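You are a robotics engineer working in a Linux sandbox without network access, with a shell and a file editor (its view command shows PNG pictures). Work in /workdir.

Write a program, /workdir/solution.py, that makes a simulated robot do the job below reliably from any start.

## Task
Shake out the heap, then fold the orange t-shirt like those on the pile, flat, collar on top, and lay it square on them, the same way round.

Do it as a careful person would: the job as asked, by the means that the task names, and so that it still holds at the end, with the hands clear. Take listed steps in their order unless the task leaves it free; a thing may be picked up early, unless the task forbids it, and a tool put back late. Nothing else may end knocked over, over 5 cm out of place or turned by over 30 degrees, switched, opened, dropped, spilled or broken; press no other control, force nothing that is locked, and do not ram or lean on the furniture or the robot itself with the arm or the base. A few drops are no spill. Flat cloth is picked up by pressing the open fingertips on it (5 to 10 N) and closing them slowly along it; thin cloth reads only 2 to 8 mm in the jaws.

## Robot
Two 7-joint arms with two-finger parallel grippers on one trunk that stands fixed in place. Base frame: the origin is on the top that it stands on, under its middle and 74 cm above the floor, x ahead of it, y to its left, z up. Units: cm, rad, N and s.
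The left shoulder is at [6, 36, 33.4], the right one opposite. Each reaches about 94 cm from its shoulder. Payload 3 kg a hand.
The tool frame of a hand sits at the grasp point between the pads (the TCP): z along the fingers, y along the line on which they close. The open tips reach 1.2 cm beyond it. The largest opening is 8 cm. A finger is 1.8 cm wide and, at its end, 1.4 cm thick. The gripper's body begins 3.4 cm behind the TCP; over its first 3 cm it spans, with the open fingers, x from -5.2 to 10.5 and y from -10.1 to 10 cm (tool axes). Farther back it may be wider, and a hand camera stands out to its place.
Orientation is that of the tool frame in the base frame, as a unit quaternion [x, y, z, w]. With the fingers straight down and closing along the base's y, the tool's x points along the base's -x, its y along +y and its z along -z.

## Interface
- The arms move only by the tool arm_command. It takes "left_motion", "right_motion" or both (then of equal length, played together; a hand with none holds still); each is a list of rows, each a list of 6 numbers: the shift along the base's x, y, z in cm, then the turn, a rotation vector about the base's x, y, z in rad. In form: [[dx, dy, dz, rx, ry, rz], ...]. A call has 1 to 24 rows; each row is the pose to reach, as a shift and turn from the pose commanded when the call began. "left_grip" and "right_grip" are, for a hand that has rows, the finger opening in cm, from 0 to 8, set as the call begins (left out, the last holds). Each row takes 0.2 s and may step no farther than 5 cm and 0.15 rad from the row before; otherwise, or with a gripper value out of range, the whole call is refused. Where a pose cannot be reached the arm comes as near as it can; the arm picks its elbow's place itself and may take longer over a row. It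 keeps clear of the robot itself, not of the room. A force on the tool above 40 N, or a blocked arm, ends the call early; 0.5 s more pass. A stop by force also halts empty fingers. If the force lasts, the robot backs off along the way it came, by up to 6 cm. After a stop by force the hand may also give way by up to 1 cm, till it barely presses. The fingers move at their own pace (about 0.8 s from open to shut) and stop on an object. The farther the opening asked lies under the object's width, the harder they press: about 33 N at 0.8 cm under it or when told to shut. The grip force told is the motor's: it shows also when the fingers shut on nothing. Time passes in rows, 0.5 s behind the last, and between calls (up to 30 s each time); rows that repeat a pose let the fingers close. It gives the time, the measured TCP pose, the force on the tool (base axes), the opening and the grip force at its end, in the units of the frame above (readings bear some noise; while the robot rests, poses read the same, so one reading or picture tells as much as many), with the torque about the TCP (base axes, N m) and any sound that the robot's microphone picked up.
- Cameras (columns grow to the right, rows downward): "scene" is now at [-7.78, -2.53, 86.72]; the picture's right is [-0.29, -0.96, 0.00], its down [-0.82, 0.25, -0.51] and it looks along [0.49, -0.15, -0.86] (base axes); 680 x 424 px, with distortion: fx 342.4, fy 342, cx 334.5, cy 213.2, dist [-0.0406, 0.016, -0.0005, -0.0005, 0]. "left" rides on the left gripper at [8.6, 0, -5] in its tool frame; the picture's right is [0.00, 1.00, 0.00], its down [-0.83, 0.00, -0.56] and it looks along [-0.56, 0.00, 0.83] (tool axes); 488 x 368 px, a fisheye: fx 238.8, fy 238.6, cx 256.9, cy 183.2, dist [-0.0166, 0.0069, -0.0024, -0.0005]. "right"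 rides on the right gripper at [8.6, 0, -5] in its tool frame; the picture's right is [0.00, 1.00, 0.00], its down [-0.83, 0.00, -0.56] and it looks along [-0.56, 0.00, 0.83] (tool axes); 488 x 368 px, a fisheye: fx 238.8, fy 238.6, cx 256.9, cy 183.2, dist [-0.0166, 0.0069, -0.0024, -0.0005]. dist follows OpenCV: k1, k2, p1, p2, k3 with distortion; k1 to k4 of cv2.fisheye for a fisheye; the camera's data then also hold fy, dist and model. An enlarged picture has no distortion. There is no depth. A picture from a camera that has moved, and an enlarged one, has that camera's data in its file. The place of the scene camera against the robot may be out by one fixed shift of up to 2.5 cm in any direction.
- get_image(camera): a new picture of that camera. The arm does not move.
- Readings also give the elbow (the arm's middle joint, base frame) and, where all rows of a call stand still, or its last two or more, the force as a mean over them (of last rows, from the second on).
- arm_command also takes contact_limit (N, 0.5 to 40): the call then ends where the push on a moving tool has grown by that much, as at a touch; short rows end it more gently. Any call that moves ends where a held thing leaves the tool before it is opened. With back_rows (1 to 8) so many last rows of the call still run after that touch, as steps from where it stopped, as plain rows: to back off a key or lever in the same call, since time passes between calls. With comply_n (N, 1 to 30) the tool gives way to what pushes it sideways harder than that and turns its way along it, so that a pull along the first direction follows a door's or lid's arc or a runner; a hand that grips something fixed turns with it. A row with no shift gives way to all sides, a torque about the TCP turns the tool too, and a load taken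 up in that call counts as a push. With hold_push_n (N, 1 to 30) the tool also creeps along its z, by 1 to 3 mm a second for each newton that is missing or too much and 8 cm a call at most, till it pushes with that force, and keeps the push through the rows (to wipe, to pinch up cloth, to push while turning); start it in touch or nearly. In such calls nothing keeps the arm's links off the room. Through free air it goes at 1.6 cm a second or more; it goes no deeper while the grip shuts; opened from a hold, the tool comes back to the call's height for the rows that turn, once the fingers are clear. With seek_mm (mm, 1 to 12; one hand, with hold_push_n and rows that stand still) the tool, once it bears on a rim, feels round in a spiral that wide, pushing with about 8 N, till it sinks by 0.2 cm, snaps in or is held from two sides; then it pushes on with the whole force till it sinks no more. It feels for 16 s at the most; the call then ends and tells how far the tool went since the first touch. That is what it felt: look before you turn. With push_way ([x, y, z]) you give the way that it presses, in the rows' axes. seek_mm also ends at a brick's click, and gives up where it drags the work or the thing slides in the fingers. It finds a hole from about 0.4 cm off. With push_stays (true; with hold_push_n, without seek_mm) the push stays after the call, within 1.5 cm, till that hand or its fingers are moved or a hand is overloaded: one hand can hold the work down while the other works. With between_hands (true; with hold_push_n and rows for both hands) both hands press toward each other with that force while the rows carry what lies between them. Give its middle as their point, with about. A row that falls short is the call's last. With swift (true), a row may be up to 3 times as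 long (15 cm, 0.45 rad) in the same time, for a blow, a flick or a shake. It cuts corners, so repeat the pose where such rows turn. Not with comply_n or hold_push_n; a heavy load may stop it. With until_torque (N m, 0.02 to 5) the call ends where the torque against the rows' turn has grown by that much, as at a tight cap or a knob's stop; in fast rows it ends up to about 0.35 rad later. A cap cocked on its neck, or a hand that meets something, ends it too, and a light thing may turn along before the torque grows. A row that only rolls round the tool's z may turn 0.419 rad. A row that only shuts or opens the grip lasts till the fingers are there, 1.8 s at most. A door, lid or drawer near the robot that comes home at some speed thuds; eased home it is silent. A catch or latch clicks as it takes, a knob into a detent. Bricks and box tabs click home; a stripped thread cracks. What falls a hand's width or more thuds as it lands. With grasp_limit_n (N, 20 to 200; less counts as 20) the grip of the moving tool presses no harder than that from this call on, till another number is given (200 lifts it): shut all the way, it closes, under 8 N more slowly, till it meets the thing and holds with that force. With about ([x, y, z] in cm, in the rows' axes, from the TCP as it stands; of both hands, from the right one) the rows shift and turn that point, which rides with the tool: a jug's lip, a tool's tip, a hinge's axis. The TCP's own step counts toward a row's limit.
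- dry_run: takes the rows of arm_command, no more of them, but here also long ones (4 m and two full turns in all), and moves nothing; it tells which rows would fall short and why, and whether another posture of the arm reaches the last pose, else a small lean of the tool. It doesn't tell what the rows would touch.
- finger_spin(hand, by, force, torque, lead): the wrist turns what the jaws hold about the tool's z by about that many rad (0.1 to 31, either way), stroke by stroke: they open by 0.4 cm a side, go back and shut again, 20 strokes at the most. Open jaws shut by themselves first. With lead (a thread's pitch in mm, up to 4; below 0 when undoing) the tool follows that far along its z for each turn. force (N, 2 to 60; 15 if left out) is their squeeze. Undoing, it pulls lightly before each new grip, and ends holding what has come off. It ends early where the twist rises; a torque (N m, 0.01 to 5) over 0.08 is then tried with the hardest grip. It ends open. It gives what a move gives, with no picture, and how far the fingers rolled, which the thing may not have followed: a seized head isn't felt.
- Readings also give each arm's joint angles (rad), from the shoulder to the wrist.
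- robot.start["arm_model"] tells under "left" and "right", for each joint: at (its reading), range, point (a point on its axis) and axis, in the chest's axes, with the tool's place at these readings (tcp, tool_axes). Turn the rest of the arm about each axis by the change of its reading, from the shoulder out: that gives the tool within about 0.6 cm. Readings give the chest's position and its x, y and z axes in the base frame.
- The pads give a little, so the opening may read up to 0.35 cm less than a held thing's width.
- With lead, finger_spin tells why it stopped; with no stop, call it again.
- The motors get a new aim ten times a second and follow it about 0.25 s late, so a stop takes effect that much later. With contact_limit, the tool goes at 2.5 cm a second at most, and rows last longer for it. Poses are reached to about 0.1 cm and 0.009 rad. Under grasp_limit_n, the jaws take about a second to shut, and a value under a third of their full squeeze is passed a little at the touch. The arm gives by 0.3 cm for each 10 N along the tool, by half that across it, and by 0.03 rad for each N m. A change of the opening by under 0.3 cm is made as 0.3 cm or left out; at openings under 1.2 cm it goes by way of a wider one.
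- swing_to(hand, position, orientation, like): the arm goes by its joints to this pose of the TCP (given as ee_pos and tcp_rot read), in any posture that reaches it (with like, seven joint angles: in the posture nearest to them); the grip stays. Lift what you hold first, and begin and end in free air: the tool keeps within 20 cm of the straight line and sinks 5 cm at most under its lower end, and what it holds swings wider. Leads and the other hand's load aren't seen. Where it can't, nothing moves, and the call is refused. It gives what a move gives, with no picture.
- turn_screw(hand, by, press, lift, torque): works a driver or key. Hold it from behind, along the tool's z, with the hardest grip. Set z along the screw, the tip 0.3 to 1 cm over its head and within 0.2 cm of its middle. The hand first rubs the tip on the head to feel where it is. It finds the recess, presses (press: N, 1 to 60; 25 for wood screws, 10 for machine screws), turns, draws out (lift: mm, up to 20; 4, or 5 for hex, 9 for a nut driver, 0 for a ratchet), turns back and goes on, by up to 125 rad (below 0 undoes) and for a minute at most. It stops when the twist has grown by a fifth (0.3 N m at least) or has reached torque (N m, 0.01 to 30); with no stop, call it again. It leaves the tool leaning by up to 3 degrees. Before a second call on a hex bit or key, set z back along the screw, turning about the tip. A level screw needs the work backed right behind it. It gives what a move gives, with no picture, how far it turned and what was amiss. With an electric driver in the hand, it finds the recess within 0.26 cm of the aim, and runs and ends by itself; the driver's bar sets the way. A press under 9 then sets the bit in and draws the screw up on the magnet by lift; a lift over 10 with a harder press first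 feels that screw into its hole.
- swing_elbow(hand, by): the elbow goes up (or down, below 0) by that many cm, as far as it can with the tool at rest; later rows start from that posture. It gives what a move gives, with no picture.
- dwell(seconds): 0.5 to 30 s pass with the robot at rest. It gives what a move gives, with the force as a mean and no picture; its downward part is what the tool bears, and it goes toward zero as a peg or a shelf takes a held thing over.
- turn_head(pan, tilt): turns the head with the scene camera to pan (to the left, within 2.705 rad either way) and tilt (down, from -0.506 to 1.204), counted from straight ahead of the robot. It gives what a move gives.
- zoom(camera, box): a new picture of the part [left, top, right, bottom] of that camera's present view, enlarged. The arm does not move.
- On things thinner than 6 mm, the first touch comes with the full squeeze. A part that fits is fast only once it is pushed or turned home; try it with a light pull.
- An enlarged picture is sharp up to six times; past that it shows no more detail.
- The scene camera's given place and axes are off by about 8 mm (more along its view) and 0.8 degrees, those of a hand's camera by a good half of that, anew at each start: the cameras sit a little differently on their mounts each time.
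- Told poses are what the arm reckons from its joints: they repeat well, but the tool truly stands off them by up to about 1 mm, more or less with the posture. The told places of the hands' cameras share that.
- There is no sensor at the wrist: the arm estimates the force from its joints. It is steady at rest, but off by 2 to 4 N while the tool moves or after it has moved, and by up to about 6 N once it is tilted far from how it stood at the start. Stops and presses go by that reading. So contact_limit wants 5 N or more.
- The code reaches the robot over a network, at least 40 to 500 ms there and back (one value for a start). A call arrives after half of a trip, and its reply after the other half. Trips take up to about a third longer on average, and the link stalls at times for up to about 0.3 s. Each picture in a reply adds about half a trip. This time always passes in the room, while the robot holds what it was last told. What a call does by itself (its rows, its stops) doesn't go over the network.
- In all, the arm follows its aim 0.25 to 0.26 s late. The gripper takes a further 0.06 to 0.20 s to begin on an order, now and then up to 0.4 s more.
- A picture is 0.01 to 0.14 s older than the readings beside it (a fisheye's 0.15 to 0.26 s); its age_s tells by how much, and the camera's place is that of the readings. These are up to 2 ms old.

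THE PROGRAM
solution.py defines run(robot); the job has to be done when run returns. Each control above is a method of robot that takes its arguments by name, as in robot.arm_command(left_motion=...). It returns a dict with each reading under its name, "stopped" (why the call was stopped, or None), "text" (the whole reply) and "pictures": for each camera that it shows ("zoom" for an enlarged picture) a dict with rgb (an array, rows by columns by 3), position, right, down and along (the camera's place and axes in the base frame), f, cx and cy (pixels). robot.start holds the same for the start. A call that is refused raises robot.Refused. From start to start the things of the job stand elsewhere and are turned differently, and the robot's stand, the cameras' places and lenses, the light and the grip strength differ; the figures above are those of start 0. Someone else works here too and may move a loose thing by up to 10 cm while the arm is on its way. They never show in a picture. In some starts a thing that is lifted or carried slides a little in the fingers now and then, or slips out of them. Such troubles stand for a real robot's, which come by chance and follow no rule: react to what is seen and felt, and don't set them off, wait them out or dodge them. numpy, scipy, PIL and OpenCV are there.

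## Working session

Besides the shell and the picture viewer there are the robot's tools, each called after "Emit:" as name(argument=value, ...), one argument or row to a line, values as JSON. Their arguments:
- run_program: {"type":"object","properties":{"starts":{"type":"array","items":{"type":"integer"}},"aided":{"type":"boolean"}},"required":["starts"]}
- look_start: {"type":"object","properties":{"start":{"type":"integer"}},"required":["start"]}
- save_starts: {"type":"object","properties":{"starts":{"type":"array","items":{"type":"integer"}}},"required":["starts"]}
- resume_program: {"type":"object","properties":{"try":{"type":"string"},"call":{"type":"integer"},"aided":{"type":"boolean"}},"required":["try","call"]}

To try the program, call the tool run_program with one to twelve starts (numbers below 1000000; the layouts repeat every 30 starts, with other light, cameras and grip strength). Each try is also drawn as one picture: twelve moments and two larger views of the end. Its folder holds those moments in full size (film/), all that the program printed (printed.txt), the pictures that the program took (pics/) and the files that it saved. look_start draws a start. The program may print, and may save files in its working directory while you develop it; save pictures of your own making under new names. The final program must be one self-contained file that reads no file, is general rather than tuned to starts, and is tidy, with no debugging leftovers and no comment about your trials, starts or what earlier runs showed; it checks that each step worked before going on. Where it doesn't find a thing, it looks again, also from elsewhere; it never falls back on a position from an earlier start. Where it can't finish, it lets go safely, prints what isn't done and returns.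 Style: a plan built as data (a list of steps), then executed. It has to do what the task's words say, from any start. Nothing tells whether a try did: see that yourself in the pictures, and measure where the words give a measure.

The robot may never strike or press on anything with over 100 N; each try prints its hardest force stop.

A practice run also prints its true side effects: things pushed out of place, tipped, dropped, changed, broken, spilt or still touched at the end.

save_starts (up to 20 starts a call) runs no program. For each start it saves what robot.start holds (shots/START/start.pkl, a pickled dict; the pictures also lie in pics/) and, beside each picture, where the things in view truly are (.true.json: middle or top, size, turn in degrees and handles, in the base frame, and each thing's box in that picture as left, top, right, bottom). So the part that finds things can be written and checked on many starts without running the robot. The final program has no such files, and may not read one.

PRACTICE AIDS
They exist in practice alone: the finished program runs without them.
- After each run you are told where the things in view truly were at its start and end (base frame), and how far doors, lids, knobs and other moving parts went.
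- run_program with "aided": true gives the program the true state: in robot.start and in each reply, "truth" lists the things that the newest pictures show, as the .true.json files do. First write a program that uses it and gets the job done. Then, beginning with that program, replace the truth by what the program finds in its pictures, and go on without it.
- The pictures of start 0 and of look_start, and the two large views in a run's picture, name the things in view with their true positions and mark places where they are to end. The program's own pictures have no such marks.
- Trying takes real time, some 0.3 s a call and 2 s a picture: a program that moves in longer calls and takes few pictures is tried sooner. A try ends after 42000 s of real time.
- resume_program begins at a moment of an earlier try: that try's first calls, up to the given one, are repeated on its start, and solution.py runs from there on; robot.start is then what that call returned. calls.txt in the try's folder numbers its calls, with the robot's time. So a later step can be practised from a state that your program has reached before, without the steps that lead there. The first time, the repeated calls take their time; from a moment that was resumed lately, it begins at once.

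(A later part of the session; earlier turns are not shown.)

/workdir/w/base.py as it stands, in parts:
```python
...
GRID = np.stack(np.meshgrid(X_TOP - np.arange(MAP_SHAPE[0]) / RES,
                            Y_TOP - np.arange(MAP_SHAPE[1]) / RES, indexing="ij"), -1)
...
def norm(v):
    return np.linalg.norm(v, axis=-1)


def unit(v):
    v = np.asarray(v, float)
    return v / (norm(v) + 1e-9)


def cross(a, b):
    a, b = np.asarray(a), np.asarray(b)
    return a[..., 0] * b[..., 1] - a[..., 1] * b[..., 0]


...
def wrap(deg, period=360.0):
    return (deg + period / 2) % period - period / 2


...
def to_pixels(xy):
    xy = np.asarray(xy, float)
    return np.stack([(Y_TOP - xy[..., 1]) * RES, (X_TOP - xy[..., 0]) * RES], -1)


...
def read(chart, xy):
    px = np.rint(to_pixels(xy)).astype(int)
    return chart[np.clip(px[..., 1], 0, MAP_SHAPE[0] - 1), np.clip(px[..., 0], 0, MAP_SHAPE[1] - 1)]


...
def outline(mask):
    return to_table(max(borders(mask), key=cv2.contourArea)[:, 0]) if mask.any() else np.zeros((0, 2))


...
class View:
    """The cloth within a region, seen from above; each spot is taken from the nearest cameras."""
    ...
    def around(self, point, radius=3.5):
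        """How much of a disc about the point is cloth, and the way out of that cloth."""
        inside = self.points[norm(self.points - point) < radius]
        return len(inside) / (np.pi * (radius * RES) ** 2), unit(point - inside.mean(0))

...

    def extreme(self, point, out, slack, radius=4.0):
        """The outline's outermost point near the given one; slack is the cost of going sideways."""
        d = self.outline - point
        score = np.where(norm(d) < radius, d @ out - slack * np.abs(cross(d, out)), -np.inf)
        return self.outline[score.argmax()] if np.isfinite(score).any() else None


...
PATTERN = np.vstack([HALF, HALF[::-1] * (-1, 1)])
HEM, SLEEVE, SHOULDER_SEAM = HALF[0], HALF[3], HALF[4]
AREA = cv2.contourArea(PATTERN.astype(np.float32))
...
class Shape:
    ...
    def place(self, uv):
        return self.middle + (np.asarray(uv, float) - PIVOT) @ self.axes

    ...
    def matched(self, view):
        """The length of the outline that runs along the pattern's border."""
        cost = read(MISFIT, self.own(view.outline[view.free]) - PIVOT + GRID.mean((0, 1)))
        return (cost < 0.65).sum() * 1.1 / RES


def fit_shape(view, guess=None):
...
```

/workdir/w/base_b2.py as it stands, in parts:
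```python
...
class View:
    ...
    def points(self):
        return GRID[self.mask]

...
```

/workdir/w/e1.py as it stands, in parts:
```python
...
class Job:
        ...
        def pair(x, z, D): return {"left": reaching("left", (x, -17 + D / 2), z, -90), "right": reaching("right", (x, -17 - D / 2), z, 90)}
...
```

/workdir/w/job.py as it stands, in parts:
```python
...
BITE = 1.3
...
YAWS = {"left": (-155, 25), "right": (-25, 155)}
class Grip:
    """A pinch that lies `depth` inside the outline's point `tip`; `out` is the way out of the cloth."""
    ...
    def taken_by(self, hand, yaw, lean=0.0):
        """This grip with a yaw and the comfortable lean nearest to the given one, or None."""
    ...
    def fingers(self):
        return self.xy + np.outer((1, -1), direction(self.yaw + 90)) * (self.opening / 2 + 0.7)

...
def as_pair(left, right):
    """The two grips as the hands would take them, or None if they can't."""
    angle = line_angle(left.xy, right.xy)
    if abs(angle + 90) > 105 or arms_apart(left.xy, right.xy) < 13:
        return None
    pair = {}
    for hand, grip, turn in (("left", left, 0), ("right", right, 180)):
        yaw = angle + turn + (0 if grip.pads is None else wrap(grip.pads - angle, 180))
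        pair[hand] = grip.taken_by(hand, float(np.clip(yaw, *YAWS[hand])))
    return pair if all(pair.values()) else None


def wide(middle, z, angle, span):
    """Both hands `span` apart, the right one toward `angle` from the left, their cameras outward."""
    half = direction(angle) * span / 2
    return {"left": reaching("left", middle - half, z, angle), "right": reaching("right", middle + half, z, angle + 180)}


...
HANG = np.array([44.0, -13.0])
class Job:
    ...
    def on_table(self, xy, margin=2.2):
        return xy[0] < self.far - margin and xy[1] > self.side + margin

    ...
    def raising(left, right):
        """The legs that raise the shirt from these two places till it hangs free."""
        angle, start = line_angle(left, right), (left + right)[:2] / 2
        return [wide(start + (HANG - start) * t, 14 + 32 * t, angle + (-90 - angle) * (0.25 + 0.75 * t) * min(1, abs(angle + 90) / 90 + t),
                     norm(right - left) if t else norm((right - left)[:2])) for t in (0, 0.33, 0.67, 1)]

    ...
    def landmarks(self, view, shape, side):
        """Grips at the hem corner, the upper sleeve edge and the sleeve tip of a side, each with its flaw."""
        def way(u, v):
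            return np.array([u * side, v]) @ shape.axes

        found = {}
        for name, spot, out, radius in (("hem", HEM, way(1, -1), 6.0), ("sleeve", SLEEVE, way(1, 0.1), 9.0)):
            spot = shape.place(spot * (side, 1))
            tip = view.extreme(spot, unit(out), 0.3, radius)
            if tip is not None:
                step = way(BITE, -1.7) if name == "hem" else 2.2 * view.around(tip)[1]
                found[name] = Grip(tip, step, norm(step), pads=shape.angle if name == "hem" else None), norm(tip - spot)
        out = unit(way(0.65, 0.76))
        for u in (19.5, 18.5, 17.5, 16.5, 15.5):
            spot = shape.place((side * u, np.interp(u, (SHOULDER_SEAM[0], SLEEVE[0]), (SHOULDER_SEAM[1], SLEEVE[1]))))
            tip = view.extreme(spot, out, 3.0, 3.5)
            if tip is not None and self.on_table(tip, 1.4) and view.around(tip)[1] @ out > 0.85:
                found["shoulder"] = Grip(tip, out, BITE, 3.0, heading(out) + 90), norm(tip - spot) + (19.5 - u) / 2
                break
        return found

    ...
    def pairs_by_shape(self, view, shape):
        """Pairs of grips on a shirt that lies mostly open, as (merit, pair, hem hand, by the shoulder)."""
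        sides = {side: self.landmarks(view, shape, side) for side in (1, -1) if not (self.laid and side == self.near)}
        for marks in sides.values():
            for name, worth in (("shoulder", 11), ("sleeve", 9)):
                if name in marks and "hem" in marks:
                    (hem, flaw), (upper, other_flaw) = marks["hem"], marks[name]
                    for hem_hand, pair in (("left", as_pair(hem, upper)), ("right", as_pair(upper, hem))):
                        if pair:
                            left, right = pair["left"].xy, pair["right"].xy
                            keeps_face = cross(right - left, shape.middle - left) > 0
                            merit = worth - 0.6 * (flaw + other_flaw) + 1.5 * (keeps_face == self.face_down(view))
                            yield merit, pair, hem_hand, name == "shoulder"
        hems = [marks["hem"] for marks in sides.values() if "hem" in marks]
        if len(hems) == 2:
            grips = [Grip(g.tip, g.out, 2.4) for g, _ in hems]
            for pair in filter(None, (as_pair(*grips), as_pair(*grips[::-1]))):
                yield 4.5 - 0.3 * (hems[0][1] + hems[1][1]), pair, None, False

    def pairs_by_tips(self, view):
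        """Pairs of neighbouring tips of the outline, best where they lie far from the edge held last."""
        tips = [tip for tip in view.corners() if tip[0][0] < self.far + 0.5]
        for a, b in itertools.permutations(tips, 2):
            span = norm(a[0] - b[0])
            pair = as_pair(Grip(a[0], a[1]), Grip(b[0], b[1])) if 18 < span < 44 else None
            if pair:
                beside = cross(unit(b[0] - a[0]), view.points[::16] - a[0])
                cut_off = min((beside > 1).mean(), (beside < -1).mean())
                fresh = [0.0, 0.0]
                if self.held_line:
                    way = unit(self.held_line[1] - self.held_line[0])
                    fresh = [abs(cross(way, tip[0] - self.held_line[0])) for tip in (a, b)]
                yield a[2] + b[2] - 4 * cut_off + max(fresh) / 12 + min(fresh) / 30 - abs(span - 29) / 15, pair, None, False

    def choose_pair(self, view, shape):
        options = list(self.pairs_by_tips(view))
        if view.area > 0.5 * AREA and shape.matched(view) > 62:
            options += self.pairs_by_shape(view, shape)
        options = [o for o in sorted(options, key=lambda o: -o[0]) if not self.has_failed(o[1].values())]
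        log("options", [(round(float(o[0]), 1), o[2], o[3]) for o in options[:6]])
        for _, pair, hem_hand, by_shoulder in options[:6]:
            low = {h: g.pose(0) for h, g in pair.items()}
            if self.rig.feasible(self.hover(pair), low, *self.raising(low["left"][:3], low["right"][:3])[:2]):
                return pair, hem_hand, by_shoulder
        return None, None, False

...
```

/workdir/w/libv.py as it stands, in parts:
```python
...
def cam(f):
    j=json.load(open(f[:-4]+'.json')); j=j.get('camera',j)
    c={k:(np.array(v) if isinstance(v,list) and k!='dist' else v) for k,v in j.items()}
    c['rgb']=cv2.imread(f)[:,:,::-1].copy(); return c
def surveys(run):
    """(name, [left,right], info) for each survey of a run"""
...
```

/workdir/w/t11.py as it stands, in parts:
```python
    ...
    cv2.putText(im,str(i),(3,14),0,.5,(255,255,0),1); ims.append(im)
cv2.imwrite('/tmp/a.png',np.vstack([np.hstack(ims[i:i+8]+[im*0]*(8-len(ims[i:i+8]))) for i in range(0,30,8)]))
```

```bash
cd /workdir/w; python3 - <<'E'
s=open('job.py').read()
s=s.replace('''        return [wide(start + (HANG - start) * t, 14 + 32 * t, angle + (-90 - angle) * (0.25 + 0.75 * t) * min(1, abs(angle + 90) / 90 + t),
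                     norm(right - left) if t else norm((right - left)[:2])) for t in (0, 0.33, 0.67, 1)]''','''        return [wide(start + (HANG - start) * t, 14 + 32 * t, angle + (-90 - angle) * t,
                     norm(right - left) if t else norm((right - left)[:2])) for t in (0, 0.33, 0.67, 1)]''')
open('job.py','w').write(s)
E
cat > t12.py <<'E'
import sys
from libv import *
exec(open('dbg.py').read()+open('base.py').read()+open('job.py').read())
def log(*a): L.append(' '.join(map(str,a)))
S=surveys(sys.argv[1]); ims=[]
class O: pass
for name,p,i in S:
    if i['kind']!='survey': continue
    L=[]
    j=Job.__new__(Job); j.far,j.side=i['far'],i['side']; j.laid=None; j.failed=[]; j.held_line=(np.array([22,12.]),np.array([28,-35.]))
    j.rig=O(); j.rig.feasible=lambda *a:True; j.pile=O(); j.pile.view=O(); j.pile.view.marks=np.zeros((30*16,2)); j.pile.width=18.9
    j.region=(GRID[...,0]<i['far']+.3)&(GRID[...,1]>i['side']+.3)&(GRID[...,1]<16.5)&(GRID[...,0]>10)
    v=View([cam(f) for f in p],j.region)
    if v.area<0.26*AREA or (ims and abs(v.area-last)<3): continue
    last=v.area
    t=time.time(); s=fit_shape(v); pair,hh,sh=j.choose_pair(v,s)
    print(name,'%.2f m%.0f print %.1f'%(v.area/AREA,s.matched(v),len(v.marks)/16),L[0][8:110],'%.1fs'%(time.time()-t))
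    im=cv2.resize(np.ascontiguousarray(v.rgb[:,:,::-1]),None,fx=2,fy=2); P=lambda q:np.int32(np.rint(to_pixels(np.array(q)[...,:2])*2))
    if s.matched(v)>62 and v.area>.5*AREA: cv2.polylines(im,[P(s.place(PATTERN))],True,(255,255,0),1)
    for n,q in zip('HHSSN',i['T']): cv2.putText(im,n,tuple(map(int,P(q)+(-5,5))),0,.6,(255,0,0),2)
    if pair:
        for h,g in pair.items():
            for f in g.fingers(): cv2.circle(im,tuple(map(int,P(f))),6,(0,255,0) if h=='left' else (0,0,255),-1)
    im=cv2.resize(im[60:480,330:860],(280,222),interpolation=cv2.INTER_AREA); cv2.putText(im,name+' %s %s'%(hh,'sh' if sh else ''),(3,14),0,.5,(0,0,0),2); ims.append(im)
while len(ims)%7: ims.append(ims[0]*0)
cv2.imwrite('/tmp/a.png',np.vstack([np.hstack(ims[k:k+7]) for k in range(0,len(ims),7)]))
E
python3 t12.py 010
```

```text
mismatch /workdir/runs/010_start3 10 9
mismatch /workdir/runs/010_start15 7 6
mismatch /workdir/runs/010_start20 5 4
0:10 0.43 m61 print 0.0 [(2.4, None, False), (2.2, None, False), (2.0, None, False), (1.9, None, False), (1.5, None, False), ( 0.1s
0:16 0.60 m74 print 0.0 [(3.0, None, False), (2.7, None, False), (2.4, None, False), (2.1, None, False), (2.1, None, False), ( 0.1s
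0:22 0.78 m70 print 19.9 [(4.1, 'left', False), (3.5, None, False), (1.8, None, False), (0.5, None, False)] 0.1s
0:28 0.69 m64 print 12.5 [(11.1, 'left', True), (9.1, 'left', False), (4.2, None, False), (3.5, None, False), (2.7, None, False 0.1s
1:11 0.61 m78 print 0.0 [(3.4, None, False), (3.1, None, False), (3.1, None, False), (3.0, None, False), (3.0, None, False), ( 0.1s
1:17 0.73 m71 print 19.7 [(3.5, None, False), (3.5, None, False), (2.5, None, False), (0.8, None, False)] 0.1s
2:10 0.47 m56 print 16.1 [(3.3, None, False), (3.1, None, False), (2.7, None, False), (2.1, None, False), (1.6, None, False), ( 0.1s
2:16 0.81 m72 print 0.0 [(3.9, None, False), (3.9, None, False), (3.6, None, False), (3.2, None, False), (2.4, None, False), ( 0.1s
2:22 0.83 m89 print 28.1 [(5.3, 'left', False), (3.4, None, False), (3.4, None, False), (3.2, None, False), (3.2, None, False), 0.1s
2:28 0.63 m62 print 0.0 [(3.7, None, False), (3.7, None, False)] 0.1s
3:10 0.42 m45 print 11.1 [(2.8, None, False), (1.4, None, False)] 0.1s
3:16 0.58 m61 print 0.0 [(3.0, None, False), (1.1, None, False)] 0.1s
3:22 0.65 m57 print 6.2 [(3.9, None, False), (3.6, None, False), (3.0, None, False), (2.2, None, False), (2.2, None, False), ( 0.1s
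4:10 0.38 m52 print 15.1 [(2.6, None, False), (2.2, None, False), (1.8, None, False), (1.5, None, False), (1.5, None, False), ( 0.1s
4:16 0.82 m65 print 0.0 [(3.7, None, False), (3.7, None, False), (3.6, 'left', False), (3.5, None, False), (3.2, None, False), 0.1s
4:22 0.79 m97 print 28.2 [(11.9, 'left', True), (10.0, 'left', False), (4.0, None, False), (3.5, None, False), (2.8, None, Fals 0.1s
5:11 0.29 m41 print 0.0 [(3.5, None, False), (3.0, None, False), (2.6, None, False), (2.2, None, False), (2.0, None, False), ( 0.1s
5:17 0.79 m82 print 11.1 [(9.3, 'right', True), (6.8, 'right', False), (3.3, None, False)] 0.1s
5:24 0.71 m69 print 0.4 [(10.1, 'left', True), (5.1, 'left', False), (4.6, None, False), (3.8, None, False), (3.5, None, False 0.1s
6:11 0.56 m73 print 12.3 [(3.4, None, False), (3.2, None, False), (3.1, None, False), (2.8, None, False), (2.3, None, False), ( 0.1s
6:17 0.77 m73 print 0.0 [(3.0, None, False), (3.0, None, False), (2.1, None, False), (0.9, None, False), (0.8, None, False), ( 0.1s
7:10 0.35 m51 print 12.0 [(2.6, None, False), (2.4, None, False), (2.2, None, False), (2.2, None, False), (1.8, None, False), ( 0.1s
7:14 0.31 m40 print 9.4 [(3.3, None, False), (2.6, None, False), (1.9, None, False), (1.8, None, False), (1.7, None, False), ( 0.1s
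7:20 0.57 m74 print 0.1 [(3.7, None, False), (3.5, None, False), (3.5, None, False), (3.4, None, False), (2.6, None, False), ( 0.1s
7:26 0.68 m57 print 41.1 [(3.2, None, False), (3.1, None, False), (3.1, None, False), (2.9, None, False), (2.8, None, False), ( 0.1s
9:10 0.40 m47 print 0.0 [(2.9, None, False), (2.7, None, False), (2.2, None, False), (1.7, None, False)] 0.1s
9:16 0.85 m88 print 0.0 [(10.4, 'left', True), (3.9, None, False), (3.5, None, False), (1.4, None, False), (1.0, None, False)] 0.1s
9:22 0.79 m95 print 0.0 [(11.1, 'right', True), (9.6, 'left', True), (6.4, 'right', False), (4.9, 'left', False), (3.8, None,  0.1s
9:28 0.91 m101 print 32.1 [(5.8, 'left', False), (4.2, None, False), (3.6, None, False), (3.3, None, False), (3.3, None, False), 0.1s
13:11 0.60 m80 print 0.0 [(7.7, 'right', True), (5.4, 'right', False), (3.5, None, False), (3.4, None, False), (3.1, None, Fals 0.1s
13:17 0.84 m75 print 17.8 [(7.8, 'right', True), (3.0, None, False), (3.0, None, False), (2.8, None, False), (2.6, 'right', Fals 0.1s
13:19 0.85 m85 print 18.1 [(2.9, None, False), (2.9, None, False), (2.8, None, False)] 0.1s
13:25 0.76 m60 print 18.1 [(3.6, None, False), (2.5, None, False), (2.5, None, False), (2.1, None, False), (2.0, None, False), ( 0.1s
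13:27 0.75 m60 print 16.9 [(3.6, None, False), (2.5, None, False), (2.5, None, False), (2.1, None, False), (2.0, None, False), ( 0.1s
15:10 0.77 m77 print 0.0 [(4.3, None, False), (3.8, None, False), (3.2, None, False), (3.1, None, False), (3.1, None, False), ( 0.1s
15:17 0.89 m103 print 18.5 [(5.2, 'right', False), (3.1, None, False), (3.1, None, False)] 0.1s
15:23 0.89 m104 print 18.1 [(3.0, None, False), (3.0, None, False)] 0.1s
15:25 0.89 m103 print 18.3 [(5.1, 'right', False), (3.1, None, False), (3.1, None, False)] 0.1s
15:27 0.66 m71 print 0.0 [(5.3, 'right', False), (3.8, 'left', False), (3.6, None, False), (3.6, None, False), (3.6, None, Fals 0.1s
20:10 0.72 m56 print 0.0 [(3.2, None, False), (3.2, None, False), (3.1, None, False), (3.1, None, False), (2.7, None, False), ( 0.1s
20:16 0.70 m53 print 26.1 [(3.5, None, False), (3.5, None, False), (3.3, None, False), (2.9, None, False), (2.8, None, False), ( 0.1s
20:22 0.65 m87 print 0.0 [(9.1, 'left', True), (8.6, 'right', False), (7.1, 'left', False), (3.8, None, False), (3.7, None, Fal 0.1s
```

View /tmp/a.png

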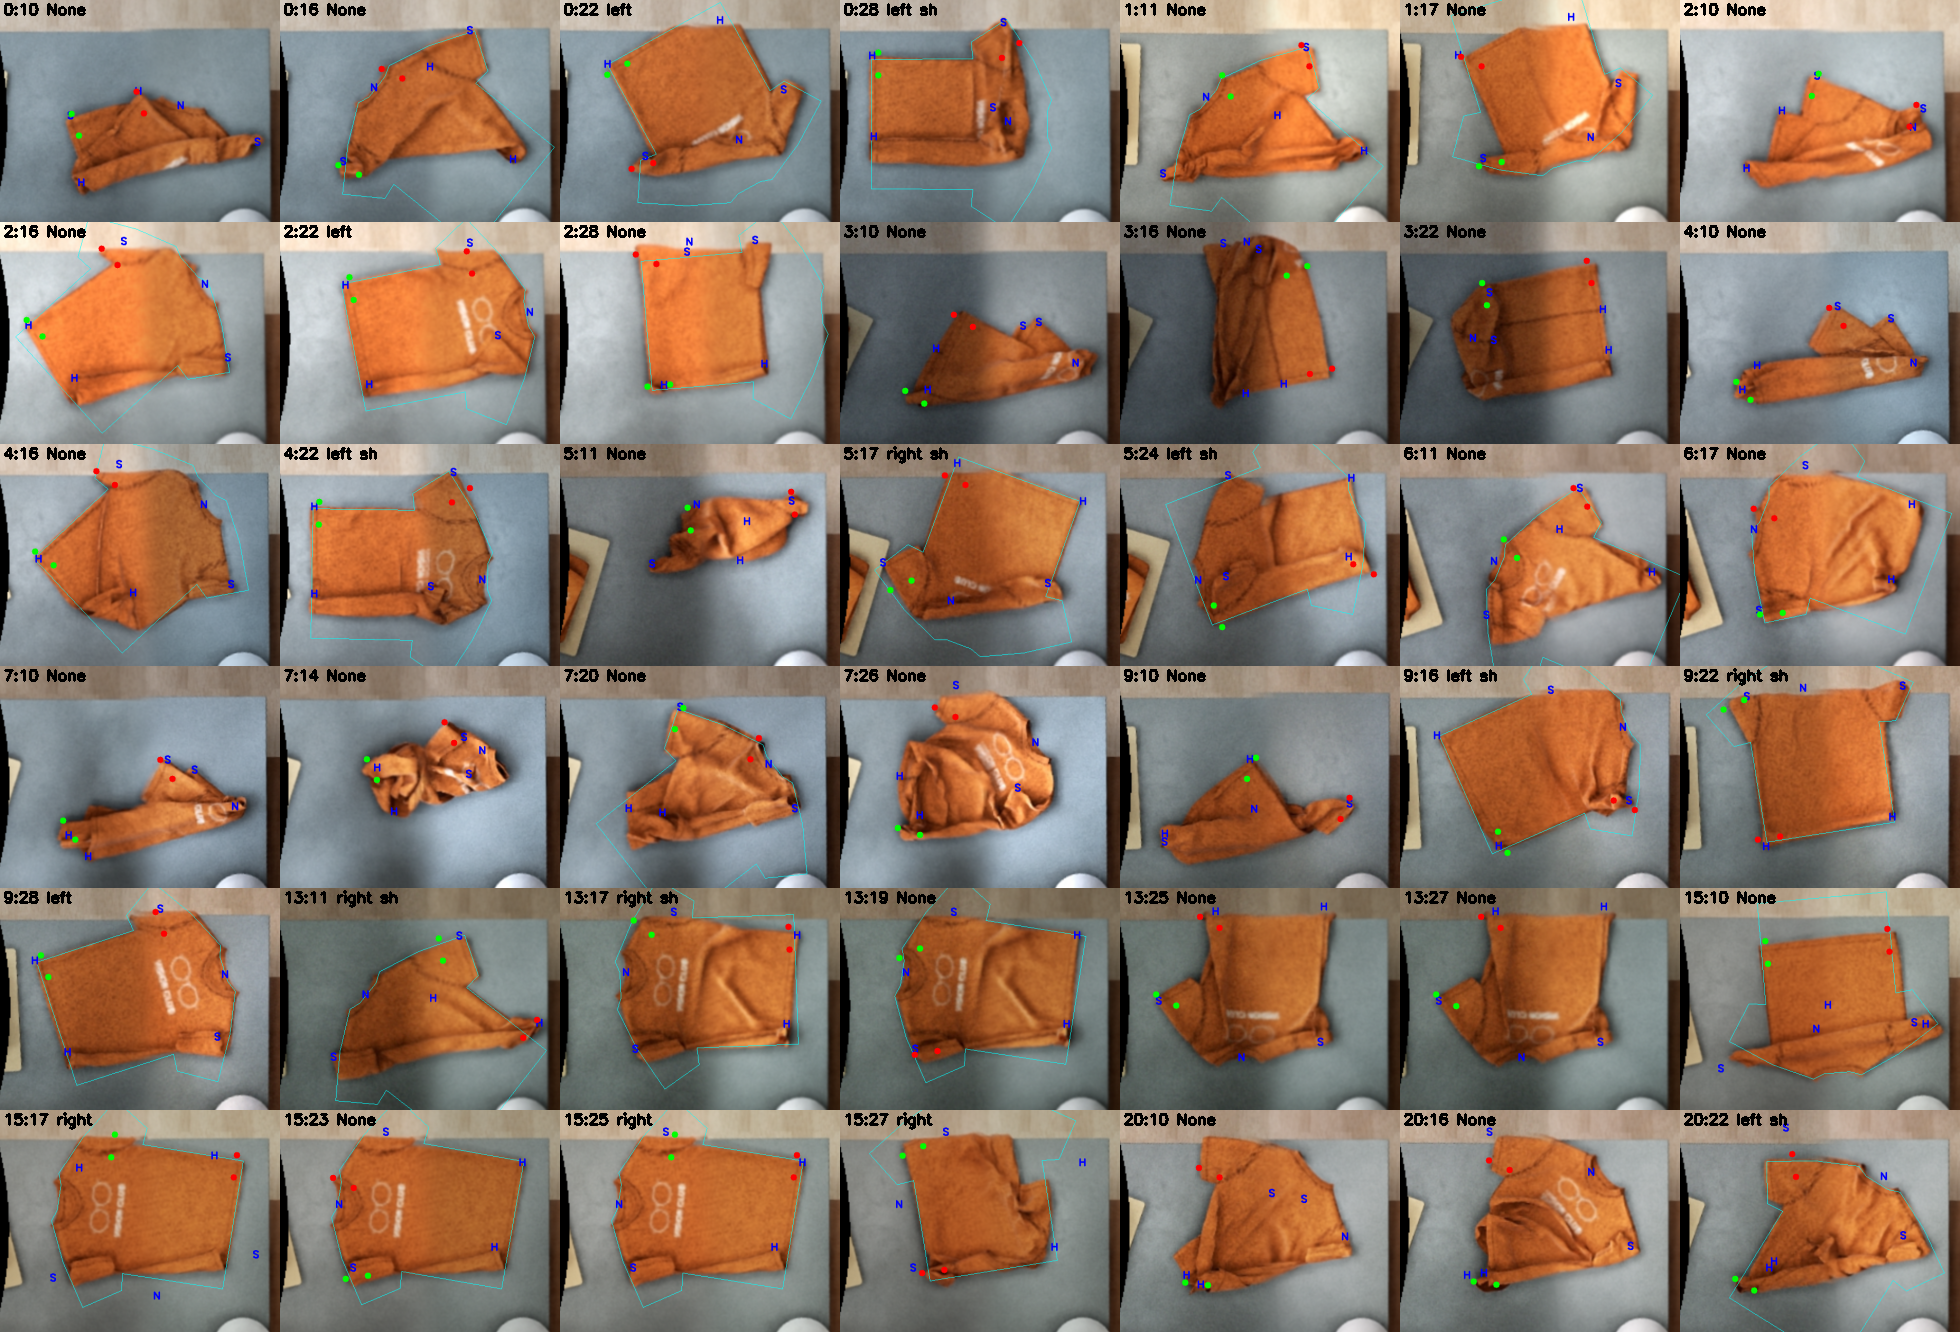

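```bash
cd /workdir/w; python3 - <<'E'
s=open('job.py').read()
s=s.replace('''        yaw = angle + turn + (0 if grip.pads is None else wrap(grip.pads - angle, 180))
        pair[hand] = grip.taken_by(hand, float(np.clip(yaw, *YAWS[hand])))
''','''        turns = (0, 20, -20, 40, -40, 60, -60) if grip.pads is None else (wrap(grip.pads - angle, 180),)
        ways = (grip.taken_by(hand, float(np.clip(angle + turn + more, *YAWS[hand]))) for more in turns)
        pair[hand] = next(filter(None, ways), None)
''')
a=s.index('        for name, spot, out, radius in (("hem"'); b=s.index('        out = unit(way(0.65, 0.76))')
s=s[:a]+'''        corner = shape.place(HEM * (side, 1))
        tip = view.extreme(corner, unit(way(1, -1)), 0.3, 8.0)
        if tip is not None:
            step = way(BITE, -1.7)
            square = norm(tip - corner) < 3 and view.around(tip)[1] @ unit(way(1, -1)) > 0.9
            grip = Grip(tip, step, norm(step), pads=shape.angle) if square else Grip(tip, view.around(tip)[1])
            found["hem"] = grip, norm(tip - corner)
        cuff = shape.place(SLEEVE * (side, 1))
        tip = view.extreme(cuff, way(1, 0), 0.6, 7.0 if self.on_table(cuff, 0) else 14.0)
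        if tip is not None:
            found["sleeve"] = Grip(tip, view.around(tip)[1]), norm(tip - cuff) * (1 if self.on_table(cuff, 0) else 0.4)
'''+s[b:]
s=s.replace("merit = worth - 0.6 * (flaw + other_flaw)","merit = worth - 0.5 * (flaw + other_flaw)")
a=s.index('            pair = as_pair(Grip(a[0], a[1]), Grip(b[0], b[1])) if 18'); b=s.index('    def choose_pair')
s=s[:a]+'''            pair = as_pair(Grip(a[0], a[1]), Grip(b[0], b[1])) if 18 < span < 44 else None
            if pair:
                beside = cross(unit(b[0] - a[0]), view.points[::16] - a[0])
                cut_off = min((beside > 1).mean(), (beside < -1).mean())
                fresh = 0.0
                if self.held_line:
                    way = unit(self.held_line[1] - self.held_line[0])
                    fresh = max(abs(cross(way, tip[0] - self.held_line[0])) for tip in (a, b))
                depth, place = view.notch(a[0], b[0])
                armpit = 2.5 < depth < 11 and abs(place - 0.5) > 0.1 and span > 23
                merit = 1.3 * (a[2] + b[2]) - 5 * cut_off + fresh / 12 - abs(span - 29) / 12 + 1.2 * armpit
                yield merit, pair, None, False

'''+s[b:]
open('job.py','w').write(s)
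s=open('base.py').read()
s=s.replace('''    def extreme(self, point''','''    def notch(self, a, b):
        """How deep the outline dips behind the line between two of its points, and where, from 0 to 1."""
        i, j = sorted(int(norm(self.outline - p).argmin()) for p in (a, b))
        stretch = min(self.outline[i:j + 1], np.vstack([self.outline[j:], self.outline[:i + 1]]), key=len)
        way = unit(b - a)
        depth = cross(way, stretch - a) * np.sign(cross(way, self.centre - a))
        return depth.max(), (stretch[depth.argmax()] - a) @ way / norm(b - a)

    def extreme(self, point''')
open('base.py','w').write(s)
E
python3 t12.py 010 | cut -c1-90 | awk '{printf "%s %s %s %s | ", $1,$6,$7,$8} END{print ""}'
```

```text
mismatch    | mismatch    | mismatch    | 0:10 [(3.4, None, False), | 0:16 [(7.3, 'right', True), | 0:22 [(7.1, 'left', True), | 0:28 [(11.3, 'left', True), | 1:11 [(8.0, 'right', True), | 1:17 [(5.0, None, False), | 2:10 [(4.7, None, False), | 2:16 [(8.4, 'left', True), | 2:22 [(8.5, 'left', False), | 2:28 [(6.0, 'left', False), | 3:10 [(3.1, None, False), | 3:16 [(3.2, None, False), | 3:22 [(4.0, None, False), | 4:10 [(4.1, None, False), | 4:16 [(7.1, 'left', False), | 4:22 [(12.0, 'left', True), | 5:11 [(3.1, None, False), | 5:17 [(9.8, 'right', True), | 5:24 [(10.5, 'left', True), | 6:11 [(9.3, 'right', True), | 6:17 [(3.4, 'right', False), | 7:10 [(4.1, None, False), | 7:14 [(3.2, None, False), | 7:20 [(7.1, 'left', True), | 7:26 [(4.8, None, False), | 9:10 [(3.3, None, False), | 9:16 [(10.8, 'left', True), | 9:22 [(11.4, 'right', True), | 9:28 [(8.8, 'left', False), | 13:11 [(8.3, 'right', True), | 13:17 [(8.6, 'right', True), | 13:19 [(8.5, 'right', True), | 13:25 [(3.2, None, False), | 13:27 [(3.3, None, False), | 15:10 [(5.5, None,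 False), | 15:17 [(8.7, 'right', True), | 15:23 [(8.6, 'right', False), | 15:25 [(8.6, 'right', False), | 15:27 [(3.8, None, False), | 20:10 [(4.7, None, False), | 20:16 [(5.0, None, False), | 20:22 [(9.4, 'left', True), | 
```

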